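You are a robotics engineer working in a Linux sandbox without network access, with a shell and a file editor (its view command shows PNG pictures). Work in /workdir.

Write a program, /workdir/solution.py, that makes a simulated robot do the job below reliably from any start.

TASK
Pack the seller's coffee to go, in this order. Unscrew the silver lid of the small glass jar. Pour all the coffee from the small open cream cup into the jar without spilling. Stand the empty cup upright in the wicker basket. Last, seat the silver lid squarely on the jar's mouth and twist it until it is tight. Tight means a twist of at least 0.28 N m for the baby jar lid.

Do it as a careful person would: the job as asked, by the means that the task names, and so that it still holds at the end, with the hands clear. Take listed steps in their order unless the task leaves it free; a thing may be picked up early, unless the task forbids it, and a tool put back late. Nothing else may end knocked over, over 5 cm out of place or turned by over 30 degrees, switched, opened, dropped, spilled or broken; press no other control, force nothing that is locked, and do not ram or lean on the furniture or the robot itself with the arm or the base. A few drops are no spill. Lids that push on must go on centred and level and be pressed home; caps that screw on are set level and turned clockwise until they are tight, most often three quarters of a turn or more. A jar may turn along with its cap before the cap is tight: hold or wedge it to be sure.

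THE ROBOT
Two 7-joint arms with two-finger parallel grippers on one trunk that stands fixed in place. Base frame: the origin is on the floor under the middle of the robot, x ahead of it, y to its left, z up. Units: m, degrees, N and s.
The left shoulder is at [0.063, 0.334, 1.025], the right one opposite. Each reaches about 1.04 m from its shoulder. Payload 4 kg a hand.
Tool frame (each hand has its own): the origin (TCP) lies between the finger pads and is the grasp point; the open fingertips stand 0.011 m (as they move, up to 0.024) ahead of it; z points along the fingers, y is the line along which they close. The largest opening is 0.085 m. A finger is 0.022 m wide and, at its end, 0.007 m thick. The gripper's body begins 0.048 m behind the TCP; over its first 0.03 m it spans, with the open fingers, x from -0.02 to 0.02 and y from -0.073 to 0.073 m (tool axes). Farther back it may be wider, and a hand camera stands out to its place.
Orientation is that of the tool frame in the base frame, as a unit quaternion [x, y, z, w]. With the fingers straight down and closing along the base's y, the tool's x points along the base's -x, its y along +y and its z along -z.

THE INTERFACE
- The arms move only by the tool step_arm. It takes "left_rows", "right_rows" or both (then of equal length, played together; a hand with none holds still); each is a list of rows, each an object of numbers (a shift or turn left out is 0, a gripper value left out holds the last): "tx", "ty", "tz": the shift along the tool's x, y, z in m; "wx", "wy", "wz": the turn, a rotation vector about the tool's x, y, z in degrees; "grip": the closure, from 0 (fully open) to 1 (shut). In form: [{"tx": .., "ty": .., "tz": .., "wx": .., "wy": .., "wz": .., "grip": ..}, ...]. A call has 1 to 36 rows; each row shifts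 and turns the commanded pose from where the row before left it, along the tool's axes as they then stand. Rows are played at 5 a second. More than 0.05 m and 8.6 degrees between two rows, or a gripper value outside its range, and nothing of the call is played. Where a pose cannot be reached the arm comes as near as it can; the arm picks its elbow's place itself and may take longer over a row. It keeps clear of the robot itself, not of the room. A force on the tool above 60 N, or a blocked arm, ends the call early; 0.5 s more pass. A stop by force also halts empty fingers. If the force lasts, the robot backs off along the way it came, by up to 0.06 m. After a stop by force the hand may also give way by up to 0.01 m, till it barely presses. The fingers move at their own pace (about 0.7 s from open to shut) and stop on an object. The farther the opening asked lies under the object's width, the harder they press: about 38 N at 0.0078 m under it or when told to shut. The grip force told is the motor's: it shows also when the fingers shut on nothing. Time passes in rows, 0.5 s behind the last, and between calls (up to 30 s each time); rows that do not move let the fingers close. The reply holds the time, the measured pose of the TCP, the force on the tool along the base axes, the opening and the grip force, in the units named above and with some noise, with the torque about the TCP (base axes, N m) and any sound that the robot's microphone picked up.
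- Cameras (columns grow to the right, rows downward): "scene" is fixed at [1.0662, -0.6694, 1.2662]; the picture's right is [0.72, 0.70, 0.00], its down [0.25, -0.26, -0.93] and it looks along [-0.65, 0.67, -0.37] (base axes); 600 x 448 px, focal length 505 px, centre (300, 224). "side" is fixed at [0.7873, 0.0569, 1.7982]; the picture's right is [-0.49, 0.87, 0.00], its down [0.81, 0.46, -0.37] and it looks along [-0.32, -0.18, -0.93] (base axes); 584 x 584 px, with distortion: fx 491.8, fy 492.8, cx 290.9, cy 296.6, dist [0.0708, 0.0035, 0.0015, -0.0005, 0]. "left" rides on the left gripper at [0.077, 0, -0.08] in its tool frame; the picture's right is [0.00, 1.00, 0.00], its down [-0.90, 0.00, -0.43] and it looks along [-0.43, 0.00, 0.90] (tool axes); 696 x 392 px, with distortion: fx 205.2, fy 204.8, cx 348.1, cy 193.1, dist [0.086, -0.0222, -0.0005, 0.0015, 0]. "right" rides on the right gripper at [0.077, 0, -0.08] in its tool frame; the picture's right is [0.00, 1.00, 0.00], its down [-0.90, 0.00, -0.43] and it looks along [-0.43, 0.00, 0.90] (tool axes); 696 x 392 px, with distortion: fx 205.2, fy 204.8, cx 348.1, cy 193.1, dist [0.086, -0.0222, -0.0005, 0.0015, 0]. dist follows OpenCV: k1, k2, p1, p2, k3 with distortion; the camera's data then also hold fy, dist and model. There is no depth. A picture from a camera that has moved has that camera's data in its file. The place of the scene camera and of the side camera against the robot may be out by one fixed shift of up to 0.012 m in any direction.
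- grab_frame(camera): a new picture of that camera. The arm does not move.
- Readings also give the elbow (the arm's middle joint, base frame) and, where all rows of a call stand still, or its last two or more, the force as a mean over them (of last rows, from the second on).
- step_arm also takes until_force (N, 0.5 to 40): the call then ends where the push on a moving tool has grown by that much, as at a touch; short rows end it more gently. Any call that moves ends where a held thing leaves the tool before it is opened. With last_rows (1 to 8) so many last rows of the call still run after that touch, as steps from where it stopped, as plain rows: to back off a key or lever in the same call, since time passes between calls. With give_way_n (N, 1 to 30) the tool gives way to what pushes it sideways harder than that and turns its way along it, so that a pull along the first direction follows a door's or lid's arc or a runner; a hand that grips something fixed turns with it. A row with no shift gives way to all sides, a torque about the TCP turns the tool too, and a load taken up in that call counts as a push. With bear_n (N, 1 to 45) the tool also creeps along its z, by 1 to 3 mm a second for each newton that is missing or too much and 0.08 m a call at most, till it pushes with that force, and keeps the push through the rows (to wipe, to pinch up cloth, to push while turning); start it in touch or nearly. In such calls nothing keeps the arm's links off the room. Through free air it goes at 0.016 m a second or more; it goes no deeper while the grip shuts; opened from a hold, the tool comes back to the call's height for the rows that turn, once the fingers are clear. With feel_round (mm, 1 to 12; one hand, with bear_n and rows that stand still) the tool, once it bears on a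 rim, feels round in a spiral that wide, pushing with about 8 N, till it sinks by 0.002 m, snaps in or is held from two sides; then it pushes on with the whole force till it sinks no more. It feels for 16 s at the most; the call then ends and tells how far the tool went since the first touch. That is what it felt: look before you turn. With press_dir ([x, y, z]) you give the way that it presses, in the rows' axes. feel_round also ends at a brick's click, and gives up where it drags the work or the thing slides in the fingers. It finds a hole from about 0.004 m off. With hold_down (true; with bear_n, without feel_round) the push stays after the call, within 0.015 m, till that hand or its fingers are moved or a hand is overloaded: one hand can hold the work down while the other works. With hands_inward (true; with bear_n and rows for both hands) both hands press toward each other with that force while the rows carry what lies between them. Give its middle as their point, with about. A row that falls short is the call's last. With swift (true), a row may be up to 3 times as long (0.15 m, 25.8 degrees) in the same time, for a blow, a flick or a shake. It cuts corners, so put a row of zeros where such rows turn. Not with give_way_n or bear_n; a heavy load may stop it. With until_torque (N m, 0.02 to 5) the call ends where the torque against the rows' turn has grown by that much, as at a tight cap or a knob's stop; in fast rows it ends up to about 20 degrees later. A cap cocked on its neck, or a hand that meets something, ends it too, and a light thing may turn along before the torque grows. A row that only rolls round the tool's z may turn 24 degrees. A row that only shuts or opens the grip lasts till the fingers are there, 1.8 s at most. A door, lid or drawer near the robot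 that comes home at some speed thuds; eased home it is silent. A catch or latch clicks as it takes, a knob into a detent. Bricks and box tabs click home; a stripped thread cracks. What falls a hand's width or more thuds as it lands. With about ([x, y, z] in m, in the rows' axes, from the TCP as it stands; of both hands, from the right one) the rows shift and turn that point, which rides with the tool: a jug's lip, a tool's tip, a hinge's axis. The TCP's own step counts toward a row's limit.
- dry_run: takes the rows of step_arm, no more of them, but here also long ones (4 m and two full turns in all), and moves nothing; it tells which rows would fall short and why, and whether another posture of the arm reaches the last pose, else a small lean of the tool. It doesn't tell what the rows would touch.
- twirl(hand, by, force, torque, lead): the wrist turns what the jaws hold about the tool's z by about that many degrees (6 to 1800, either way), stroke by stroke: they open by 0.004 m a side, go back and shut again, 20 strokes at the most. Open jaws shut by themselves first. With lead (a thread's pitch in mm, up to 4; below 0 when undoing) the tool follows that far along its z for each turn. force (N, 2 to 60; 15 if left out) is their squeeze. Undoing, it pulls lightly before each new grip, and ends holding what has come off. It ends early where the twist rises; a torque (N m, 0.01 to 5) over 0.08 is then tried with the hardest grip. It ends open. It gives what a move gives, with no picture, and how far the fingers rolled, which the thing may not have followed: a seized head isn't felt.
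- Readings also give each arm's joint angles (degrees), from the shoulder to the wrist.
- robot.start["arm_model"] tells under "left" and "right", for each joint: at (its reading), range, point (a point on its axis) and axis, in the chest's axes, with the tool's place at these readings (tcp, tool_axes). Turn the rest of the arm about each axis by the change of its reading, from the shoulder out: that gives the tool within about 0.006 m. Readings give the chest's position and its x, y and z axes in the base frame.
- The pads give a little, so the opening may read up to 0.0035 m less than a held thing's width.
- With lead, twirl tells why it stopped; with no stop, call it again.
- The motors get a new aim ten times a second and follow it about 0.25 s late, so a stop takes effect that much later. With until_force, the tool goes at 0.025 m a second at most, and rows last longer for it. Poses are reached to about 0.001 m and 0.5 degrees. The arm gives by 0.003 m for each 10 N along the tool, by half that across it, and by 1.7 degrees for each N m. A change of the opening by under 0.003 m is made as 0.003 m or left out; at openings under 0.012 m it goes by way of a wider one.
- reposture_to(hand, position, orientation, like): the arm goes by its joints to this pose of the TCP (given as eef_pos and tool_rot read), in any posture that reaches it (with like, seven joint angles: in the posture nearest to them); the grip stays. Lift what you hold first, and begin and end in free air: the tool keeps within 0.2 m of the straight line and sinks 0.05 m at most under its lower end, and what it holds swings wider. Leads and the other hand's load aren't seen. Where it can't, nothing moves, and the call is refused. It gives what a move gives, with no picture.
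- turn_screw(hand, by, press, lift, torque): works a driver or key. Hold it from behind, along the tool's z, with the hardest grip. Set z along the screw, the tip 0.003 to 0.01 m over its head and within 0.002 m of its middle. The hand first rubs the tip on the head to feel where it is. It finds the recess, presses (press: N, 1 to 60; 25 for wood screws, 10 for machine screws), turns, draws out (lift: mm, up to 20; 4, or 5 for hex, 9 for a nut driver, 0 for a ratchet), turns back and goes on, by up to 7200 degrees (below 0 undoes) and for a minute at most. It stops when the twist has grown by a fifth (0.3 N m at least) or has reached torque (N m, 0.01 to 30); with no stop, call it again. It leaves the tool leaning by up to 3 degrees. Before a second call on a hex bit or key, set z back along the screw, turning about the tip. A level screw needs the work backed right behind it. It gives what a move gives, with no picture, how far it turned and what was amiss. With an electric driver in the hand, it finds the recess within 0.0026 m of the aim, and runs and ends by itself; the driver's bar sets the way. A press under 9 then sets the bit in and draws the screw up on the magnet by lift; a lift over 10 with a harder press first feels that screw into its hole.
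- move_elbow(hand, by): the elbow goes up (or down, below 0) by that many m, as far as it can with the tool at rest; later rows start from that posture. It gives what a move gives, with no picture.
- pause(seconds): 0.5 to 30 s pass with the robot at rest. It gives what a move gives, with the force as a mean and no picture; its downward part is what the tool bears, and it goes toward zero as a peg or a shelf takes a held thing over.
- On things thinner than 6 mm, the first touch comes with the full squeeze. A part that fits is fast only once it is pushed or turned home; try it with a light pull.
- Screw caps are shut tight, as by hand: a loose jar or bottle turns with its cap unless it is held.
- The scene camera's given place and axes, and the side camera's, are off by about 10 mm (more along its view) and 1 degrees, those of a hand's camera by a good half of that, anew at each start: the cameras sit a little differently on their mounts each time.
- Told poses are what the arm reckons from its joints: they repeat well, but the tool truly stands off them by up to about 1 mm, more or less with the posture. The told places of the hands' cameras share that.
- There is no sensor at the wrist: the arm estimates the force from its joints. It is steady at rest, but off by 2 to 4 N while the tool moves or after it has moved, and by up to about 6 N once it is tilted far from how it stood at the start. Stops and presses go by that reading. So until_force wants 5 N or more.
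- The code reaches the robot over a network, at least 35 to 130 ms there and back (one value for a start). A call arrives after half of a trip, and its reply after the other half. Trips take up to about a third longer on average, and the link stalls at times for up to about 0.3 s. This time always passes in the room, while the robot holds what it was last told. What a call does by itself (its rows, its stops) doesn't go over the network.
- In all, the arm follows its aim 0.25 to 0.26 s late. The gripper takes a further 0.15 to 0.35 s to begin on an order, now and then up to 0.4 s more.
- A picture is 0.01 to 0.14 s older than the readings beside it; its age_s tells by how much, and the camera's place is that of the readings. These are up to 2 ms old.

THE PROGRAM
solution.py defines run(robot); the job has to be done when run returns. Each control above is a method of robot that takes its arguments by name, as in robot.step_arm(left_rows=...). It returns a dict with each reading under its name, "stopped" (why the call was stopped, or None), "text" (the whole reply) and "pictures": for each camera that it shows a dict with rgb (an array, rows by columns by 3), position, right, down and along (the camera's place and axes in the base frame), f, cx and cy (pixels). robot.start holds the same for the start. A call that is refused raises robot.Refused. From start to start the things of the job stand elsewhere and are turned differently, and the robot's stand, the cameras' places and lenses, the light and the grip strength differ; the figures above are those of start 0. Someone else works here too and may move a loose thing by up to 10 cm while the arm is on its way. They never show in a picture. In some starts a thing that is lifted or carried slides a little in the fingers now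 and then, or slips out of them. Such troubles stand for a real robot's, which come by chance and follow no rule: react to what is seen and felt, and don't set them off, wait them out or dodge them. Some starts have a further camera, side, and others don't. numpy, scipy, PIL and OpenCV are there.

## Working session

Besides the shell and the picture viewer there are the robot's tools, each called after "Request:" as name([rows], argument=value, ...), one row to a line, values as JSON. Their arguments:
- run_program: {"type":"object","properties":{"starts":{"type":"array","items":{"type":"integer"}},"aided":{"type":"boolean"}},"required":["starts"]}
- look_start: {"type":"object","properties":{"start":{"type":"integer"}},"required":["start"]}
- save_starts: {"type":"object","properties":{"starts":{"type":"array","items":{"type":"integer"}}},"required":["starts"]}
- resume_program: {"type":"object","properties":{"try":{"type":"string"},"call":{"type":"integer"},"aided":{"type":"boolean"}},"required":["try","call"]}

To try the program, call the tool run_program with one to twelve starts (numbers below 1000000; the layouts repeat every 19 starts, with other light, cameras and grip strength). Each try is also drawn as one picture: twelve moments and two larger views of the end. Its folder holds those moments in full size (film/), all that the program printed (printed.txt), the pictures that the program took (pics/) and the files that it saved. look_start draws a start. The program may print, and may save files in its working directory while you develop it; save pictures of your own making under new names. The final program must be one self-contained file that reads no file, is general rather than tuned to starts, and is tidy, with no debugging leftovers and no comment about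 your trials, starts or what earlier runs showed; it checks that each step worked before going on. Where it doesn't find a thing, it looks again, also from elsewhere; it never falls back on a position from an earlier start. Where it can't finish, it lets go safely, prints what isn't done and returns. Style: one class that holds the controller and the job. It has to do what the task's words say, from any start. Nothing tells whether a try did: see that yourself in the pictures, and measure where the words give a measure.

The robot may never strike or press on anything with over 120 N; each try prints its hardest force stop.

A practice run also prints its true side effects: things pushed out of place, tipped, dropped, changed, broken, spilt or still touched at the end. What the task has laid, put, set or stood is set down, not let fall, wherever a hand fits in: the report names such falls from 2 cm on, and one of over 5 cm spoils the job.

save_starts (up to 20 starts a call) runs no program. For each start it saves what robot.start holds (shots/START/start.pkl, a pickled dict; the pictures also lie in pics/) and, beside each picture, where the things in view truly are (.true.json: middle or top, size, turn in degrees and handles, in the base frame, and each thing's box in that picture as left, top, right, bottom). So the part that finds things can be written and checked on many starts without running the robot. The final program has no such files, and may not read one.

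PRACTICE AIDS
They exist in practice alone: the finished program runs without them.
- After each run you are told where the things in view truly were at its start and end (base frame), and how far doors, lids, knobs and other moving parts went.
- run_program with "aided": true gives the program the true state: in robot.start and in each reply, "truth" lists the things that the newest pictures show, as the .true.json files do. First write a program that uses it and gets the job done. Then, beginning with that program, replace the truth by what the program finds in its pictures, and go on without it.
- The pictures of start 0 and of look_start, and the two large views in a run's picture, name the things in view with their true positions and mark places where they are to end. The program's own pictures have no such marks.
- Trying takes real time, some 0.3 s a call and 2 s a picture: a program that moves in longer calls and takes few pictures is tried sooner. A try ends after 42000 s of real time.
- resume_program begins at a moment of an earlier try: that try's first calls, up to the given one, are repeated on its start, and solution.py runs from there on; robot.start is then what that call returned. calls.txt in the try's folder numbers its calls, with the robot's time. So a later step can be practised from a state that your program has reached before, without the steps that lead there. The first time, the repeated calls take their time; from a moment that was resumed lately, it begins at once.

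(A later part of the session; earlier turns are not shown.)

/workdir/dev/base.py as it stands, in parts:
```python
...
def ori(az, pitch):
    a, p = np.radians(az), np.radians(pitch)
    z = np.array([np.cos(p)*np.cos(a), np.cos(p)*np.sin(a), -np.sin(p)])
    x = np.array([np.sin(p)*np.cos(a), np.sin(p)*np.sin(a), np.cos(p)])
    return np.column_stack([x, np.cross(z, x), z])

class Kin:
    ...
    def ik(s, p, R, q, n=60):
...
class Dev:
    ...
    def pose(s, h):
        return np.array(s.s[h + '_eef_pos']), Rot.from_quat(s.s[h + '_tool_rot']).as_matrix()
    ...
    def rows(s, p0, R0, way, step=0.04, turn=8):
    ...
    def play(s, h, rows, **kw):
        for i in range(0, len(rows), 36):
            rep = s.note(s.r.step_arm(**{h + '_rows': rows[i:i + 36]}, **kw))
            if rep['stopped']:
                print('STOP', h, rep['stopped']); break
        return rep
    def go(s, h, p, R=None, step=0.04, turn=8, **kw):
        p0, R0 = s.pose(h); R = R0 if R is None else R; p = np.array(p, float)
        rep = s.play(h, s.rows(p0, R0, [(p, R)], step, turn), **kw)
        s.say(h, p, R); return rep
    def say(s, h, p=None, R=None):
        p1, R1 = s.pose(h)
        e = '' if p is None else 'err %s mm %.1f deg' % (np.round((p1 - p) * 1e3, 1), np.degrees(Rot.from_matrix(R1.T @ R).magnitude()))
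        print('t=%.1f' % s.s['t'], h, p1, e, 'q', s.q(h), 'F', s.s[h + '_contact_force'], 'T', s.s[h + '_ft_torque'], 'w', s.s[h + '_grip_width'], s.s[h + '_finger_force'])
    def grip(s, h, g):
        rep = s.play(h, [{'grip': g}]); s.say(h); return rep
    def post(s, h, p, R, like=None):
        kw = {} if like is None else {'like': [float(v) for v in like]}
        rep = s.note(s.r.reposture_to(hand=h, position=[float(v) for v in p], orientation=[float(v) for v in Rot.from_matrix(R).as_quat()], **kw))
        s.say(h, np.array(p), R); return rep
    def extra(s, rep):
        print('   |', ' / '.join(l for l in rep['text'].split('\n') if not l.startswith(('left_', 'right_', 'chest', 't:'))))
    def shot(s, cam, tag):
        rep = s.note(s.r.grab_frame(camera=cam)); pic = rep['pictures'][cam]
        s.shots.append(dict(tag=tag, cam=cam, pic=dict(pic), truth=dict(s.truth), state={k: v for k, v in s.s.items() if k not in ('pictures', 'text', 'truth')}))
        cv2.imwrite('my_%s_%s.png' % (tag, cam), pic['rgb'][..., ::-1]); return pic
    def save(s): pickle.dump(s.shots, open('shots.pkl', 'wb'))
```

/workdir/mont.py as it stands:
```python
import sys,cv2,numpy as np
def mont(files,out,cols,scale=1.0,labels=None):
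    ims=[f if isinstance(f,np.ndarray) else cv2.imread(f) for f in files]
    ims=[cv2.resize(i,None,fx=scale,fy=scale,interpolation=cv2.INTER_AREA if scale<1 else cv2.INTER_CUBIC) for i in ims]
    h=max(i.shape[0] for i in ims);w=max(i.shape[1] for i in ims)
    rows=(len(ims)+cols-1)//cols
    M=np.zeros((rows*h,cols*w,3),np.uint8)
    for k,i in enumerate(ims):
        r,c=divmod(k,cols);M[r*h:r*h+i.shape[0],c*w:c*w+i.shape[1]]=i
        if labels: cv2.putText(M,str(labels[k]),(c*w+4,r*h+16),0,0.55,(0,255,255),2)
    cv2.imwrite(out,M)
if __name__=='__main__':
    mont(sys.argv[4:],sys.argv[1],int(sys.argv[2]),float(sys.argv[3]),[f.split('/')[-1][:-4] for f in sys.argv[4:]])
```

```bash
cd /workdir; r=$(ls -d runs/* | tail -1); cut -c1-420 $r/printed.txt; python3 mont.py v/a.png 3 1 $r/my_b1_scene.png $r/my_b-1_scene.png $r/my_e_scene.png $r/my_d_left.png $r/my_e_left.png $r/my_e_right.png
```

```text
t=10.2 right [ 0.6297 -0.1497  1.0002] err [-0.3  0.3  0.2] mm 0.3 deg q [ 15.2  42.9  -5.5  51.7   3.8  85.7 -19.3] F [-1.2, -0.2, 1.4] T [-0.15, -0.2, 0.11] w 0.0853 0.0
t=18.4 left [ 0.4801 -0.1499  0.9498] err [ 0.1  0.1 -0.2] mm 0.2 deg q [  91.4   49.2   27.2   96.7 -103.9  -47.    43.1] F [0.5, -2.4, -5.5] T [0.06, -0.8, 0.08] w 0.0853 0.1
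t=19.9 left [ 0.5606 -0.1502  0.8307] err [ 0.6 -0.2  0.7] mm 0.1 deg q [ 83.7  66.1  30.   89.5 -95.4 -38.4  29. ] F [0.5, -1.5, -4.3] T [-0.03, -0.45, -0.08] w 0.0853 0.1
t=22.1 left [ 0.6265 -0.1498  0.8252] err [-0.5  0.2 -0.8] mm 0.0 deg q [ 77.   68.9  31.3  82.4 -94.4 -34.4  32.3] F [1.4, -0.4, -6.0] T [-0.23, -0.77, -0.22] w 0.0853 0.0
t=24.0 left [ 0.6266 -0.1495  0.8262]  q [ 77.   68.8  31.3  82.4 -94.4 -34.3  32.3] F [1.8, -0.6, -5.9] T [-0.01, -0.6, -0.12] w 0.0655 37.9
{'name': 'baby jar', 'centre': [0.63, -0.15, 0.831], 'size': [0.066, 0.066, 0.062], 'yaw': -180.0, 'tilt': 0, 'foot_top_z': [0.8, 0.862]}
t=26.2 right [ 0.6308 -0.1496  0.8724] err [ 0.8  0.4 -0.6] mm 0.0 deg q [ 15.   48.   -5.   65.7   4.2  66.6 -19.9] F [-2.2, 0.8, 1.2] T [-0.19, -0.34, 0.1] w 0.0853 0.0
   | right joints allow a turn about the tool's z of: [180.0, -220.0]
t=27.4 right [ 0.6307 -0.1496  0.8726]  q [ 15.   47.9  -5.1  65.8   4.2  66.6 -19.9] F [-1.9, 1.5, 0.9] T [-0.28, -0.29, 0.06] w 0.0665 0.1
t=29.1 right [ 0.6308 -0.1498  0.8723]  q [ 17.3  47.7  -0.1  65.9   0.   66.5 -37.5] F [0.6, 1.3, -0.7] T [-0.2, 0.09, 0.05] w 0.0665 0.0
    L [1.8, -0.7, -5.9] [-0.01, -0.6, -0.13]
t=30.7 right [ 0.6309 -0.1496  0.8725]  q [ 19.6  47.6   4.7  66.1  -4.   66.5 -54.9] F [-0.9, 0.4, -0.1] T [-0.07, -0.11, 0.02] w 0.0665 0.2
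    L [1.7, -0.7, -5.7] [-0.05, -0.62, -0.12]
t=32.3 right [ 0.6313 -0.1496  0.8728]  q [ 21.9  47.6   9.6  66.4  -8.   66.6 -72.3] F [-1.5, 0.4, 0.3] T [-0.03, -0.13, 0.01] w 0.0665 0.0
    L [1.8, -0.7, -5.9] [-0.01, -0.58, -0.12]
STOP right stopped in row 5 (right hand): the torque grew by the amount asked; the commanded pose is now the measured one
t=34.0 right [ 0.6322 -0.1552  0.8737]  q [ 23.1  47.6  13.4  66.7 -11.1  66.8 -85.5] F [0.7, -1.4, -0.7] T [0.11, 0.1, 0.11] w 0.0665 0.1
    L [1.9, -0.7, -6.0] [-0.06, -0.67, -0.07]
t=36.8 right [ 0.6299 -0.1498  0.872 ] err [-0.1  0.2 -1. ] mm 0.4 deg q [ 15.5  47.8  -4.3  66.1   3.8  66.4 -19.6] F [-1.6, -2.4, 0.7] T [0.22, -0.24, -0.01] w 0.0665 0.1
t=38.4 right [ 0.6303 -0.15    0.8722]  q [13.3 48.1 -9.  66.   7.7 66.4 -2.1] F [1.0, -0.1, 1.3] T [0.05, 0.23, 0.06] w 0.0665 0.0
    L [1.5, -1.0, -5.1] [-0.09, -0.55, -0.01]
t=40.0 right [ 0.6293 -0.15    0.8721]  q [ 11.1  48.6 -13.7  65.7  11.4  67.3  15.4] F [-2.8, 0.7, -0.5] T [-0.12, -0.39, 0.06] w 0.0665 0.1
    L [1.4, -1.5, -5.1] [-0.09, -0.54, -0.01]
t=41.7 right [ 0.6303 -0.1495  0.8728]  q [  9.2  49.1 -18.2  65.6  15.3  67.5  32.8] F [-0.8, 0.0, -0.8] T [0.08, -0.07, 0.0] w 0.0665 0.2
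    L [1.1, -2.0, -5.0] [0.02, -0.46, -0.01]
STOP right stopped in row 4 (right hand): the torque grew by the amount asked; the commanded pose is now the measured one
t=43.0 right [ 0.6302 -0.1461  0.8728]  q [  9.   49.6 -19.9  65.1  17.1  68.2  40. ] F [-2.4, 0.1, 0.1] T [0.2, -0.39, -0.12] w 0.066 0.0
    L [1.0, -1.7, -4.3] [0.14, -0.58, -0.03]
t=45.6 right [ 0.6303 -0.1505  0.8731] err [ 0.3 -0.5  0.1] mm 0.3 deg q [ 15.4  47.6  -3.7  66.2   2.8  66.2 -19.3] F [-1.1, 1.1, -0.3] T [-0.23, -0.09, 0.05] w 0.0665 0.0
   | fingers rolled: -73.0 / strokes: 3 / stopped: the grip shut on nothing
t=83.8 right [ 0.6178 -0.1043  0.8778]  q [ 11.9  51.6 -27.4  62.5  26.3  72.8  76.1] F [-0.6, 0.2, -0.5] T [-0.13, -0.17, 0.15] w 0.0 25.4
{'name': 'baby jar', 'centre': [0.629, -0.15, 0.833], 'size': [0.066, 0.066, 0.062], 'yaw': -179.0, 'tilt': 2, 'foot_top_z': [0.801, 0.866]} {'name': 'baby jar lid', 'centre': [0.629, -0.149, 0.861], 'size': [0.058, 0.058, 0.015], 'yaw': -103.0, 'tilt': 2, 'foot_top_z': [0.852, 0.87]}
   | fingers rolled: 0.0 / strokes: 0 / stopped: the jaws are shut, and hold nothing
t=86.1 right [ 0.6178 -0.1043  0.8778]  q [ 11.9  51.6 -27.4  62.5  26.3  72.8  76.1] F [-0.6, 0.3, -0.5] T [-0.14, -0.17, 0.15] w 0.0 25.4
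{'name': 'baby jar', 'centre': [0.629, -0.15, 0.833], 'size': [0.066, 0.066, 0.062], 'yaw': -179.0, 'tilt': 2, 'foot_top_z': [0.801, 0.866]} {'name': 'baby jar lid', 'centre': [0.629, -0.149, 0.861], 'size': [0.058, 0.058, 0.015], 'yaw': -103.0, 'tilt': 2, 'foot_top_z': [0.852, 0.87]}
t=88.7 right [ 0.6174 -0.1039  0.9179] err [-0.4  0.4  0.1] mm 0.0 deg q [ 12.2  49.5 -27.9  58.9  25.3  78.1  77.5] F [-0.2, -0.4, -0.1] T [0.03, 0.04, -0.1] w 0.0 25.0
   | right joints allow a turn about the tool's z of: [290.0, -110.0]
{'name': 'baby jar', 'centre': [0.629, -0.15, 0.833], 'size': [0.066, 0.066, 0.062], 'yaw': -179.0, 'tilt': 2, 'foot_top_z': [0.801, 0.866]} {'name': 'baby jar lid', 'centre': [0.629, -0.149, 0.861], 'size': [0.058, 0.058, 0.015], 'yaw': -103.0, 'tilt': 2, 'foot_top_z': [0.852, 0.87]}
```

```bash
cd /workdir; cat > dev/e3.py <<'E'
def run(robot):
    d = Dev(robot)
    jar = np.array(d.truth['baby jar']['centre'])
    KL, KR = Kin(robot.start, 'left'), Kin(robot.start, 'right')
    def T():
        a, b = d.truth['baby jar'], d.truth['baby jar lid']
        print('     jar', a['centre'], a['yaw'], a['tilt'], 'lid', b['centre'], b['yaw'], b['tilt'], 'L', d.s['left_contact_force'], d.s['left_ft_torque'], d.s['left_eef_pos'])
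    p = np.array([jar[0], jar[1], 1.0]); R = ori(0, 90)
    q, e = KR.ik(p, R, [-20, 40, 0, 50, 0, 90, 0])
    rep = d.post('right', p, R, q)
    R = ori(0, 20); p = np.array([jar[0] - 0.15, jar[1], 0.95])
    q, e = KL.ik(p, R, [60, 40, 0, 100, 0, -30, 0])
    d.post('left', p, R, q)
    d.go('left', [jar[0] - 0.07, jar[1], 0.83])
    d.go('left', [jar[0] - 0.003, jar[1], 0.826], step=0.01)
    d.grip('left', 1)
    d.shot('left', 'a'); T()
    z = 0.871
    d.grip('right', 0.16)
    for k in range(7):
        d.go('right', [jar[0], jar[1], z], ori(-40, 90), step=0.02)
        d.grip('right', 1); T()
        if k == 0:
            for j in range(4):
                d.play('right', [{'wz': -1.0}] * 2); d.say('right'); T()
        z += 0.0006
        d.go('right', [jar[0], jar[1], z], ori(40, 90), turn=6); T()
        d.go('right', [jar[0], jar[1], z + 0.004], step=0.001); T()
        if d.truth['baby jar lid']['centre'][2] - d.truth['baby jar']['centre'][2] > 0.027 + z - 0.871 + 0.0028: break
        d.go('right', [jar[0], jar[1], z], step=0.002)
        d.grip('right', 0.16); T()
    d.go('right', [jar[0], jar[1], z + 0.02], step=0.003, until_force=8); T()
    d.go('right', [jar[0], jar[1], z + 0.06], ori(0, 90), step=0.01); T()
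    d.shot('left', 'e'); d.shot('right', 'e')
    d.save()
E
cat dev/base.py dev/e3.py > solution.py
```

```text
(no output)
```

Request:
run_program(starts=[0], aided=true)

```text
start 0: the program ran to its end; ended at 76 s after 37 calls; force stops 0; side effects: jar is still touched; jar/cap is still touched; picture: runs/004_start0/film.png
truly, at the start (base frame, m): baby jar middle [0.63, -0.15, 0.831], turned 180.0 degrees; snack cup middle [0.696, -0.38, 0.826], turned 164.0 degrees; wicker basket top [0.549, 0.137, 0.807], turned -104.0 degrees; wicker basket middle [0.549, 0.137, 0.841], turned -104.0 degrees; baby jar lid middle [0.63, -0.15, 0.858], turned 180.0 degrees
truly, at the end (base frame, m): baby jar middle [0.63, -0.15, 0.831], turned -180.0 degrees; snack cup middle [0.696, -0.38, 0.826], turned 164.0 degrees; wicker basket top [0.549, 0.137, 0.807], turned -104.0 degrees; baby jar lid middle [0.63, -0.151, 0.921], turned 101.0 degrees; pepper-labeled shaker flap middle [0.766, -0.178, 0.865], turned to -0.0 degrees (shut 0.0, open 120.0); kitchen scale tare button middle [0.764, -0.07, 0.819], slid to -0.0 (shut 0.0, open 0.002); pepper-labeled shaker middle [0.79, -0.18, 0.83], turned 175.0 degrees; pepper-labeled shaker top middle [0.79, -0.18, 0.858], turned 175.0 degrees; salt-labeled shaker flap middle [0.77, -0.267, 0.865], turned to -0.0 degrees (shut 0.0, open 120.0); salt-labeled shaker middle [0.79, -0.265, 0.83], turned -176.0 degrees; salt-labeled shaker top middle [0.79, -0.265, 0.858], turned -176.0 degrees; scale power switch middle [0.764, 0.052, 0.822], slid to 0.0 (shut 0.0, open 0.008); kitchen scale middle [0.85, -0.015, 0.809], turned -90.0 degrees; wicker basket middle [0.549, 0.137, 0.841], turned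 -104.0 degrees; serving bowl middle [0.81, -0.415, 0.83], turned 180.0 degrees; coin middle [0.76, 0.15, 0.801], turned 180.0 degrees
truly, parts that move: pepper-labeled shaker flap turns from 0 (shut) to 120 (open) degrees: -0 at the start, -0 to -0 on the way, -0 at the end; salt-labeled shaker flap turns from 0 (shut) to 120 (open) degrees: -0 at the start, -0 to -0 on the way, -0 at the end; kitchen scale tare button slides from 0 (shut) to 2 (open) mm: -0 at the start, -0 to -0 on the way, -0 at the end; scale power switch slides from 0 (shut) to 8 (open) mm: 0 at the start, 0 to 0 on the way, 0 at the end
.02, -0.59, 0.1] [0.6264, -0.1498, 0.8268]
t=61.0 right [ 0.6302 -0.1504  0.8747] err [ 0.2 -0.4 -2.1] mm 0.0 deg q [ 10.1  48.7 -15.3  65.5  12.3  67.5  14.5] F [-1.0, -1.1, -1.1] T [0.15, -0.29, 0.0] w 0.0575 37.2
     jar [0.63, -0.15, 0.832] -180.0 0 lid [0.63, -0.15, 0.861] 61.0 0 L [1.0, -2.3, -3.8] [0.15, -0.48, -0.03] [0.6264, -0.15, 0.8276]
t=61.8 right [ 0.63   -0.1496  0.8737] err [0.  0.4 0.9] mm 0.3 deg q [ 10.1  48.7 -15.4  65.6  12.4  67.3  14.7] F [0.7, -1.0, 1.9] T [0.03, 0.01, 0.02] w 0.0575 38.2
t=63.0 right [ 0.6298 -0.1495  0.8736]  q [ 10.1  48.7 -15.4  65.6  12.4  67.3  14.7] F [-0.1, -0.3, 2.1] T [0.04, 0.08, 0.03] w 0.0715 0.0
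     jar [0.63, -0.15, 0.831] -180.0 0 lid [0.63, -0.15, 0.861] 61.0 0 L [1.9, -2.0, -4.0] [-0.01, -0.37, -0.16] [0.6267, -0.1502, 0.8269]
t=65.6 right [ 0.63   -0.1493  0.8728] err [ 0.   0.7 -0. ] mm 0.1 deg q [ 19.5  47.3   4.3  66.6  -3.5  66.1 -55.2] F [0.2, -1.4, -0.5] T [0.17, 0.05, 0.0] w 0.0715 0.0
t=67.5 right [ 0.6299 -0.15    0.8731]  q [ 19.5  47.3   4.3  66.7  -3.5  66.  -55.1] F [1.1, 1.4, 2.8] T [0.04, -0.03, 0.04] w 0.0573 36.9
     jar [0.629, -0.151, 0.831] -180.0 0 lid [0.629, -0.151, 0.861] 61.0 0 L [1.2, -2.5, -3.6] [0.01, -0.27, -0.15] [0.626, -0.1504, 0.8267]
t=70.9 right [ 0.6299 -0.1505  0.8735] err [-0.1 -0.5  0.1] mm 0.3 deg q [ 10.   48.7 -15.8  65.8  13.1  67.2  14.2] F [-0.8, 0.8, 3.9] T [0.02, -0.29, 0.1] w 0.0573 37.6
     jar [0.63, -0.15, 0.831] -180.0 0 lid [0.63, -0.151, 0.861] 141.0 0 L [0.7, -2.8, -4.5] [-0.04, -0.46, 0.1] [0.6262, -0.1499, 0.8268]
t=72.4 right [ 0.63   -0.1495  0.8763] err [ 0.   0.5 -1.1] mm 0.2 deg q [ 10.2  48.6 -15.7  65.4  13.   67.8  14. ] F [-3.1, 0.5, -0.6] T [-0.07, -0.51, 0.06] w 0.0573 37.5
     jar [0.63, -0.15, 0.831] -180.0 0 lid [0.629, -0.15, 0.864] 140.0 1 L [1.1, -2.3, -4.6] [-0.02, -0.5, -0.04] [0.6268, -0.1493, 0.8269]
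t=74.2 right [ 0.6298 -0.1499  0.894 ] err [-0.2  0.1  0.6] mm 0.0 deg q [ 10.2  47.5 -15.9  64.1  12.7  70.   14.3] F [-1.0, -0.4, -0.5] T [0.11, -0.1, -0.1] w 0.0573 36.9
     jar [0.63, -0.15, 0.831] -180.0 0 lid [0.629, -0.15, 0.881] 140.0 1 L [1.0, -2.0, -4.6] [-0.01, -0.5, -0.04] [0.6265, -0.1497, 0.8269]
t=75.8 right [ 0.6301 -0.1503  0.9331] err [ 0.1 -0.3 -0.3] mm 0.3 deg q [ 14.3  44.9  -6.8  60.4   4.9  75.1 -20.1] F [-1.1, 0.4, 0.6] T [-0.07, -0.11, 0.03] w 0.0573 37.1
     jar [0.63, -0.15, 0.831] -180.0 0 lid [0.63, -0.151, 0.921] 101.0 0 L [1.0, -2.3, -4.6] [-0.03, -0.5, -0.04] [0.6265, -0.1497, 0.8269]
```

```bash
cd /workdir; r=$(ls -d runs/* | tail -1); sed 's/ q \[[^]]*\]//' $r/printed.txt | cut -c1-200 | head -75;  python3 mont.py v/a.png 2 1.3 $r/my_e_left.png $r/my_e_right.png
```

```text
t=10.2 right [ 0.6299 -0.1499  1.    ] err [-0.1  0.1  0. ] mm 0.3 deg F [-0.3, -0.5, 1.1] T [-0.06, 0.01, 0.12] w 0.0853 0.0
t=18.5 left [ 0.4801 -0.1499  0.9502] err [0.1 0.1 0.2] mm 0.3 deg F [2.2, -3.1, -6.0] T [0.08, -0.78, 0.06] w 0.0853 0.1
t=19.9 left [ 0.5607 -0.1491  0.8295] err [ 0.7  0.9 -0.5] mm 0.4 deg F [0.8, -1.4, -4.4] T [0.08, -0.54, -0.09] w 0.0853 0.1
t=22.0 left [ 0.6262 -0.1506  0.8259] err [-0.8 -0.6 -0.1] mm 0.3 deg F [1.2, -0.3, -6.0] T [-0.21, -0.82, -0.19] w 0.0853 0.0
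t=23.9 left [ 0.6266 -0.1498  0.8269]  F [1.7, -0.2, -5.9] T [-0.21, -0.71, -0.33] w 0.0655 37.0
     jar [0.63, -0.15, 0.831] -180.0 0 lid [0.63, -0.15, 0.858] -180.0 0 L [1.7, -0.2, -5.9] [-0.21, -0.71, -0.33] [0.6266, -0.1498, 0.8269]
t=25.3 right [ 0.6299 -0.15    0.9999]  F [-0.5, -1.2, 1.4] T [0.16, -0.03, 0.02] w 0.0712 0.0
t=27.3 right [ 0.6307 -0.1503  0.871 ] err [ 0.7 -0.3  0. ] mm 0.4 deg F [0.0, -0.2, 1.1] T [0.04, 0.06, 0.08] w 0.0712 0.0
t=29.2 right [ 0.6308 -0.15    0.8717]  F [-0.8, 0.6, 1.8] T [-0.05, -0.16, -0.01] w 0.058 37.7
     jar [0.63, -0.15, 0.831] -180.0 0 lid [0.63, -0.15, 0.858] -180.0 0 L [0.5, -1.1, -5.8] [0.0, -0.58, -0.19] [0.6264, -0.15, 0.8269]
t=30.2 right [ 0.6306 -0.1496  0.8717]  F [0.8, 3.0, 3.2] T [-0.08, -0.01, -0.47] w 0.058 37.8
     jar [0.63, -0.15, 0.831] -179.0 0 lid [0.63, -0.15, 0.858] -179.0 0 L [1.0, -2.6, -5.1] [0.05, -0.68, 0.33] [0.6261, -0.1495, 0.8269]
t=31.3 right [ 0.6305 -0.1495  0.8718]  F [1.3, 3.1, 2.7] T [-0.02, 0.01, -0.55] w 0.058 38.0
     jar [0.629, -0.15, 0.831] -179.0 0 lid [0.629, -0.15, 0.858] -177.0 0 L [1.0, -3.3, -4.8] [0.05, -0.69, 0.35] [0.6261, -0.1495, 0.8269]
t=32.3 right [ 0.6305 -0.1495  0.8718]  F [-0.2, 3.2, 2.9] T [-0.03, -0.13, -0.51] w 0.058 37.7
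     jar [0.629, -0.15, 0.831] -179.0 0 lid [0.629, -0.15, 0.858] -175.0 0 L [1.1, -3.4, -4.9] [0.08, -0.68, 0.34] [0.6261, -0.1495, 0.8269]
t=33.3 right [ 0.6305 -0.1495  0.8718]  F [-0.8, 2.7, 3.6] T [-0.06, -0.29, -0.59] w 0.058 37.6
     jar [0.629, -0.15, 0.831] -179.0 0 lid [0.629, -0.15, 0.858] -173.0 0 L [1.0, -3.3, -4.7] [0.03, -0.66, 0.33] [0.6261, -0.1496, 0.8269]
t=36.6 right [ 0.6302 -0.1499  0.8723] err [0.2 0.1 0.7] mm 0.7 deg F [2.4, 2.1, 3.5] T [0.06, 0.04, -0.03] w 0.058 37.4
     jar [0.629, -0.15, 0.831] -180.0 0 lid [0.629, -0.15, 0.859] -99.0 0 L [-0.8, -2.1, -6.3] [0.03, -0.85, -0.11] [0.6261, -0.1501, 0.8268]
t=38.0 right [ 0.6298 -0.1506  0.8728] err [-0.2 -0.6 -2.8] mm 0.1 deg F [2.1, 1.9, -0.3] T [0.01, -0.04, -0.04] w 0.058 37.6
     jar [0.629, -0.151, 0.831] -180.0 0 lid [0.629, -0.151, 0.859] -99.0 0 L [-0.9, -2.9, -6.2] [-0.02, -0.75, -0.18] [0.6255, -0.1505, 0.827]
t=38.8 right [ 0.6298 -0.1506  0.8726] err [-0.2 -0.6  1. ] mm 0.0 deg F [1.8, 2.1, 0.7] T [-0.01, -0.01, -0.02] w 0.058 37.4
t=40.1 right [ 0.6296 -0.1505  0.8732]  F [-2.9, -0.2, 0.3] T [-0.04, -0.37, 0.04] w 0.072 0.0
     jar [0.63, -0.15, 0.831] -180.0 0 lid [0.63, -0.15, 0.859] -99.0 0 L [1.1, -0.8, -5.2] [-0.13, -0.58, -0.01] [0.627, -0.1496, 0.8268]
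t=42.9 right [ 0.6303 -0.1492  0.8722] err [0.3 0.8 0.6] mm 0.3 deg F [-2.3, 0.8, 0.0] T [-0.02, -0.32, -0.11] w 0.072 0.0
t=44.8 right [ 0.6303 -0.149   0.8724]  F [-2.4, 0.5, 1.3] T [0.04, -0.34, -0.12] w 0.0575 37.5
     jar [0.63, -0.15, 0.831] -180.0 0 lid [0.63, -0.15, 0.859] -99.0 0 L [0.8, -1.0, -5.3] [-0.1, -0.59, 0.01] [0.6267, -0.1499, 0.8268]
t=48.4 right [ 0.63   -0.1504  0.8735] err [ 0.  -0.4  1.3] mm 0.4 deg F [-0.4, 2.0, 3.7] T [-0.03, -0.24, -0.08] w 0.0575 37.9
     jar [0.63, -0.15, 0.831] -180.0 0 lid [0.63, -0.15, 0.86] -19.0 0 L [1.4, -1.2, -4.5] [-0.01, -0.57, -0.03] [0.6265, -0.15, 0.8268]
t=49.6 right [ 0.6299 -0.1506  0.8735] err [-0.1 -0.6 -2.7] mm 0.2 deg F [-0.5, 0.8, -0.4] T [0.04, -0.14, -0.06] w 0.0575 37.5
     jar [0.63, -0.15, 0.831] -180.0 0 lid [0.63, -0.15, 0.86] -19.0 0 L [0.9, -1.2, -4.2] [0.0, -0.46, -0.08] [0.6263, -0.1501, 0.8269]
t=50.5 right [ 0.6302 -0.1503  0.8735] err [ 0.2 -0.3  1.3] mm 0.1 deg F [-1.1, 0.6, 0.6] T [0.04, -0.12, -0.07] w 0.0575 37.3
t=51.7 right [ 0.6298 -0.1498  0.8735]  F [-1.6, -1.8, 1.2] T [0.36, -0.14, -0.04] w 0.0715 0.1
     jar [0.63, -0.15, 0.831] -180.0 0 lid [0.63, -0.15, 0.86] -19.0 0 L [2.1, -0.6, -3.7] [-0.07, -0.38, -0.03] [0.6269, -0.1494, 0.8269]
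t=54.3 right [ 0.6303 -0.1497  0.8728] err [0.3 0.3 0.6] mm 0.3 deg F [-1.3, 0.7, 0.2] T [-0.09, -0.06, 0.04] w 0.0715 0.1
t=56.3 right [ 0.6305 -0.1496  0.873 ]  F [-0.5, 0.4, 0.6] T [0.0, -0.04, 0.05] w 0.0575 38.1
     jar [0.63, -0.15, 0.831] -180.0 0 lid [0.63, -0.15, 0.86] -19.0 0 L [1.3, -2.0, -4.1] [-0.07, -0.44, 0.0] [0.6266, -0.1499, 0.8269]
t=59.7 right [ 0.6302 -0.15    0.8739] err [0.2 0.  1.1] mm 0.3 deg F [-1.0, -1.3, 5.1] T [0.15, -0.16, -0.05] w 0.0575 38.2
     jar [0.63, -0.15, 0.831] -180.0 0 lid [0.63, -0.15, 0.861] 61.0 0 L [0.9, -2.4, -4.7] [-0.02, -0.59, 0.1] [0.6264, -0.1498, 0.8268]
t=61.0 right [ 0.6302 -0.1504  0.8747] err [ 0.2 -0.4 -2.1] mm 0.0 deg F [-1.0, -1.1, -1.1] T [0.15, -0.29, 0.0] w 0.0575 37.2
     jar [0.63, -0.15, 0.832] -180.0 0 lid [0.63, -0.15, 0.861] 61.0 0 L [1.0, -2.3, -3.8] [0.15, -0.48, -0.03] [0.6264, -0.15, 0.8276]
t=61.8 right [ 0.63   -0.1496  0.8737] err [0.  0.4 0.9] mm 0.3 deg F [0.7, -1.0, 1.9] T [0.03, 0.01, 0.02] w 0.0575 38.2
t=63.0 right [ 0.6298 -0.1495  0.8736]  F [-0.1, -0.3, 2.1] T [0.04, 0.08, 0.03] w 0.0715 0.0
     jar [0.63, -0.15, 0.831] -180.0 0 lid [0.63, -0.15, 0.861] 61.0 0 L [1.9, -2.0, -4.0] [-0.01, -0.37, -0.16] [0.6267, -0.1502, 0.8269]
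t=65.6 right [ 0.63   -0.1493  0.8728] err [ 0.   0.7 -0. ] mm 0.1 deg F [0.2, -1.4, -0.5] T [0.17, 0.05, 0.0] w 0.0715 0.0
t=67.5 right [ 0.6299 -0.15    0.8731]  F [1.1, 1.4, 2.8] T [0.04, -0.03, 0.04] w 0.0573 36.9
     jar [0.629, -0.151, 0.831] -180.0 0 lid [0.629, -0.151, 0.861] 61.0 0 L [1.2, -2.5, -3.6] [0.01, -0.27, -0.15] [0.626, -0.1504, 0.8267]
t=70.9 right [ 0.6299 -0.1505  0.8735] err [-0.1 -0.5  0.1] mm 0.3 deg F [-0.8, 0.8, 3.9] T [0.02, -0.29, 0.1] w 0.0573 37.6
     jar [0.63, -0.15, 0.831] -180.0 0 lid [0.63, -0.151, 0.861] 141.0 0 L [0.7, -2.8, -4.5] [-0.04, -0.46, 0.1] [0.6262, -0.1499, 0.8268]
t=72.4 right [ 0.63   -0.1495  0.8763] err [ 0.   0.5 -1.1] mm 0.2 deg F [-3.1, 0.5, -0.6] T [-0.07, -0.51, 0.06] w 0.0573 37.5
     jar [0.63, -0.15, 0.831] -180.0 0 lid [0.629, -0.15, 0.864] 140.0 1 L [1.1, -2.3, -4.6] [-0.02, -0.5, -0.04] [0.6268, -0.1493, 0.8269]
t=74.2 right [ 0.6298 -0.1499  0.894 ] err [-0.2  0.1  0.6] mm 0.0 deg F [-1.0, -0.4, -0.5] T [0.11, -0.1, -0.1] w 0.0573 36.9
     jar [0.63, -0.15, 0.831] -180.0 0 lid [0.629, -0.15, 0.881] 140.0 1 L [1.0, -2.0, -4.6] [-0.01, -0.5, -0.04] [0.6265, -0.1497, 0.8269]
t=75.8 right [ 0.6301 -0.1503  0.9331] err [ 0.1 -0.3 -0.3] mm 0.3 deg F [-1.1, 0.4, 0.6] T [-0.07, -0.11, 0.03] w 0.0573 37.1
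     jar [0.63, -0.15, 0.831] -180.0 0 lid [0.63, -0.151, 0.921] 101.0 0 L [1.0, -2.3, -4.6] [-0.03, -0.5, -0.04] [0.6265, -0.1497, 0.8269]
```

View /workdir/v/a.png

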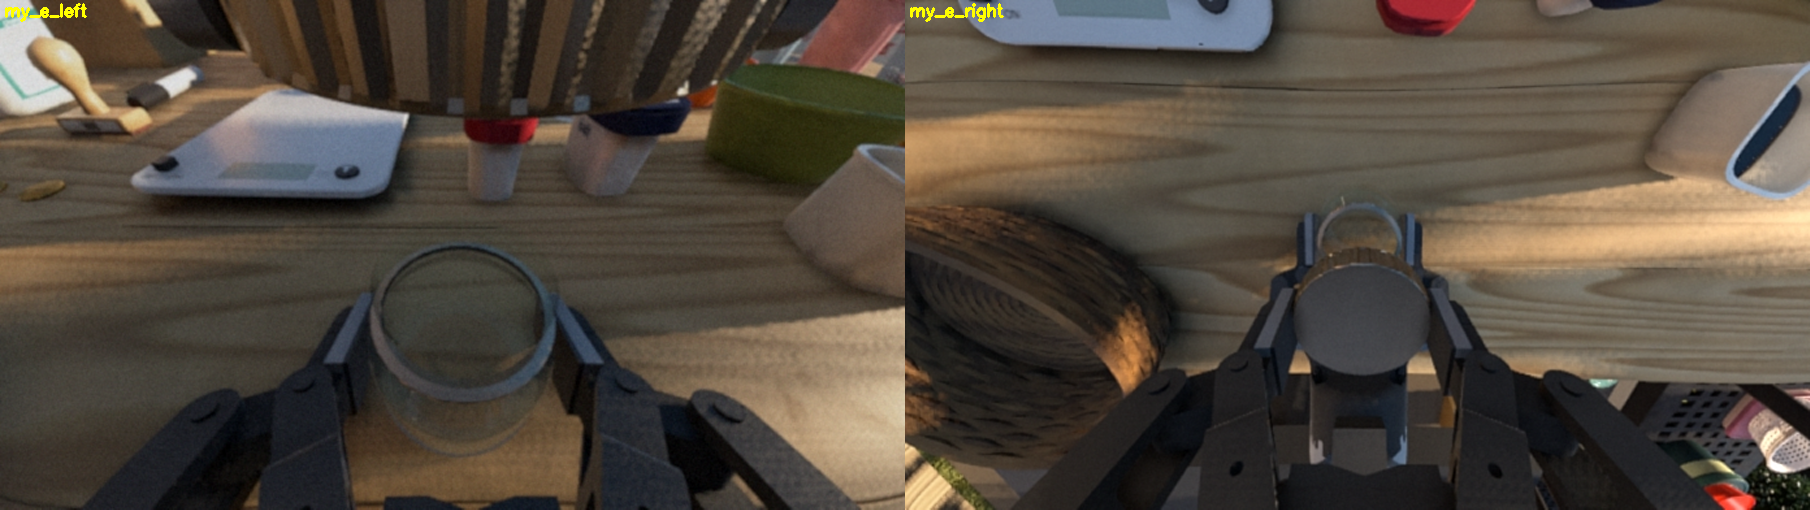

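```bash
cd /workdir; cat > dev/e4.py <<'E'
def run(robot):
    d = Dev(robot)
    print(robot.start.keys())
    jar = np.array([0.63, -0.15, 0.862]); cup = np.array([0.696, -0.38, 0.8])
    d.go('right', [0.66, -0.25, 0.935])
    d.go('right', [0.62, -0.27, 0.84])
    d.go('right', [0.62, -0.27, 0.815], step=0.002, until_force=6); print(d.truth['baby jar lid'])
    d.grip('right', 0)
    d.go('right', [0.62, -0.27, 0.93]); d.shot('right', 'lid')
    d.grip('left', 0)
    d.go('left', [0.55, -0.15, 0.85]); d.go('left', [0.48, -0.08, 0.95]); d.go('left', [0.52, 0.0, 0.95], ori(-55, 5))
    d.go('right', [0.696 - 0.04, -0.38, 0.9], ori(-16, 75)); d.shot('right', 'cup'); print(d.truth['snack cup'])
    R = ori(-16, 32); g = cup + [0, 0, 0.028]
    d.go('right', g - 0.07 * R[:, 2] + [0, 0, 0.03], R); d.go('right', g - 0.05 * R[:, 2], R)
    d.go('right', g, R, step=0.01); d.shot('right', 'pre')
    d.grip('right', 0.42); d.grip('right', 1); print(d.truth['snack cup'])
    d.go('right', g + [0, 0, 0.09], step=0.01); d.shot('right', 'held'); print(d.truth['snack cup'])
    f = np.array([np.cos(np.radians(-16)), np.sin(np.radians(-16)), 0]); l = np.array([-f[1], f[0], 0]); u = np.array([0, 0, 1.])
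    dd = (f + l) / np.sqrt(2)
    lip = 0.016 * f + 0.012 * l + 0.015 * dd + 0.024 * u
    Y = Rot.from_rotvec(u * np.radians(85 - 29)).as_matrix()
    def at(a):
        M = Y @ Rot.from_rotvec(np.cross(u, dd) * np.radians(a)).as_matrix()
        h = np.interp(a, [0, 50, 120], [0.065, 0.03, 0.025])
        return jar + [0, 0, h] - 0.006 * (Y @ dd) - M @ lip, M @ R
    d.go('right', *at(0), step=0.02, turn=5)
    d.shot('left', 'p0')
    a0 = 0
    for a in (30, 45, 55, 65, 75, 85, 95, 105, 115):
        p0, R0 = d.pose('right')
        rep = d.play('right', d.rows(p0, R0, [at(b) for b in np.arange(a0 + 1.25, a + .1, 1.25)])); d.say('right', *at(a)); d.extra(rep); a0 = a
        d.shot('left', 'p%d' % a); d.shot('right', 'p%d' % a)
        print(a, d.truth['snack cup'], d.truth['baby jar'], [k for k in d.truth if 'coff' in k or 'spil' in k])
    p0, R0 = d.pose('right')
    d.play('right', d.rows(p0, R0, [at(b) for b in np.arange(110, -1, -5)]))
    d.shot('left', 'end'); d.shot('right', 'end')
    d.save()
E
cat dev/base.py dev/e4.py > solution.py
```

```text
(no output)
```

Request:
resume_program(try="004_start0", call=37, aided=true)

```text
start 0: the program ran to its end; ended at 135 s after 52 calls; force stops 0; side effects: spilled 3 ml or g; red cup is still touched; something was spilt; picture: runs/005_start0/film.png
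truly, at the start (base frame, m): baby jar middle [0.63, -0.15, 0.831], turned 180.0 degrees; snack cup middle [0.696, -0.38, 0.826], turned 164.0 degrees; wicker basket top [0.549, 0.137, 0.807], turned -104.0 degrees; wicker basket middle [0.549, 0.137, 0.841], turned -104.0 degrees; baby jar lid middle [0.63, -0.15, 0.858], turned 180.0 degrees
truly, at the end (base frame, m): baby jar middle [0.63, -0.15, 0.831], turned -180.0 degrees; snack cup middle [0.625, -0.18, 0.924], turned 168.0 degrees; wicker basket top [0.549, 0.137, 0.807], turned -104.0 degrees; baby jar lid middle [0.62, -0.27, 0.807], turned 101.0 degrees; pepper-labeled shaker flap middle [0.766, -0.178, 0.865], turned to -0.0 degrees (shut 0.0, open 120.0); salt-labeled shaker flap middle [0.77, -0.267, 0.865], turned to -0.0 degrees (shut 0.0, open 120.0); wicker basket middle [0.549, 0.137, 0.841], turned -104.0 degrees; pepper-labeled shaker top middle [0.79, -0.18, 0.858], turned 175.0 degrees; pepper-labeled shaker middle [0.79, -0.18, 0.83], turned 175.0 degrees; salt-labeled shaker top middle [0.79, -0.265, 0.858], turned -176.0 degrees; kitchen scale tare button middle [0.764, -0.07, 0.819], slid to -0.0 (shut 0.0, open 0.002); salt-labeled shaker middle [0.79, -0.265, 0.83], turned -176.0 degrees; scale power switch middle [0.764, 0.052, 0.822], slid to 0.0 (shut 0.0, open 0.008); kitchen scale middle [0.85, -0.015, 0.809], turned -90.0 degrees; serving bowl middle [0.81, -0.415, 0.83], turned 180.0 degrees; coin middle [0.76, 0.15, 0.801], turned 180.0 degrees
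truly, parts that move: pepper-labeled shaker flap turns from 0 (shut) to 120 (open) degrees: -0 at the start, -0 to -0 on the way, -0 at the end; salt-labeled shaker flap turns from 0 (shut) to 120 (open) degrees: -0 at the start, -0 to -0 on the way, -0 at the end; kitchen scale tare button slides from 0 (shut) to 2 (open) mm: -0 at the start, -0 to -0 on the way, -0 at the end; scale power switch slides from 0 (shut) to 8 (open) mm: 0 at the start, 0 to 0 on the way, 0 at the end
4, 0.052], 'yaw': -170.0, 'tilt': 75, 'foot_top_z': [0.868, 0.961]} {'name': 'baby jar', 'centre': [0.63, -0.15, 0.831], 'size': [0.066, 0.066, 0.062], 'yaw': -180.0, 'tilt': 0, 'foot_top_z': [0.8, 0.862]} []
t=126.9 right [ 0.6244 -0.1825  0.9215] err [ 0.1  0.1 -0.6] mm 0.3 deg q [  78.2   69.1   83.7   94.9  144.6  -41.9 -113.5] F [-1.5, -1.2, 0.9] T [0.34, 0.01, 0.23] w 0.0535 35.2
   | right joints allow a turn about the tool's z of: [80.0, -310.0]
85 {'name': 'snack cup', 'centre': [0.624, -0.186, 0.919], 'size': [0.062, 0.054, 0.052], 'yaw': -180.0, 'tilt': 85, 'foot_top_z': [0.876, 0.962]} {'name': 'baby jar', 'centre': [0.63, -0.15, 0.831], 'size': [0.066, 0.066, 0.062], 'yaw': -180.0, 'tilt': 0, 'foot_top_z': [0.8, 0.862]} []
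t=129.4 right [ 0.6248 -0.1761  0.9264] err [-0.   0.4  0.9] mm 0.4 deg q [  79.5   76.    86.9   90.3  149.1  -47.3 -116.1] F [-1.0, -1.9, -1.4] T [0.28, -0.11, 0.2] w 0.0535 35.5
   | right joints allow a turn about the tool's z of: [80.0, -310.0]
95 {'name': 'snack cup', 'centre': [0.625, -0.18, 0.925], 'size': [0.062, 0.054, 0.052], 'yaw': 171.0, 'tilt': 94, 'foot_top_z': [0.882, 0.968]} {'name': 'baby jar', 'centre': [0.63, -0.15, 0.831], 'size': [0.066, 0.066, 0.062], 'yaw': -180.0, 'tilt': 0, 'foot_top_z': [0.8, 0.862]} []
t=132.0 right [ 0.6249 -0.1757  0.9261] err [-0.5 -5.8 -1.8] mm 8.5 deg q [  79.3   77.3   87.4   88.9  150.   -49.  -116.8] F [0.3, -2.8, -0.8] T [0.31, -0.02, 0.18] w 0.0535 35.8
   | right joints allow a turn about the tool's z of: [80.0, -60.0]
105 {'name': 'snack cup', 'centre': [0.625, -0.18, 0.924], 'size': [0.062, 0.054, 0.052], 'yaw': 168.0, 'tilt': 96, 'foot_top_z': [0.881, 0.968]} {'name': 'baby jar', 'centre': [0.63, -0.15, 0.831], 'size': [0.066, 0.066, 0.062], 'yaw': -180.0, 'tilt': 0, 'foot_top_z': [0.8, 0.862]} []
t=133.1 right [ 0.6249 -0.1757  0.926 ] err [ -1.1 -13.   -3. ] mm 18.5 deg q [  79.3   77.3   87.4   88.9  150.   -49.  -116.8] F [0.3, -2.8, -0.8] T [0.3, -0.02, 0.18] w 0.0535 36.1
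   | right hand out of reach, approached as far as the arm can: row 1 (row 1: the arm would meet the other arm; short by 0.004 m and 5.0 degrees) / right joints allow a turn about the tool's z of: [80.0, -60.0]
115 {'name': 'snack cup', 'centre': [0.625, -0.18, 0.924], 'size': [0.062, 0.054, 0.052], 'yaw': 168.0, 'tilt': 96, 'foot_top_z': [0.881, 0.968]} {'name': 'baby jar', 'centre': [0.63, -0.15, 0.831], 'size': [0.066, 0.066, 0.062], 'yaw': -180.0, 'tilt': 0, 'foot_top_z': [0.8, 0.862]} []
```

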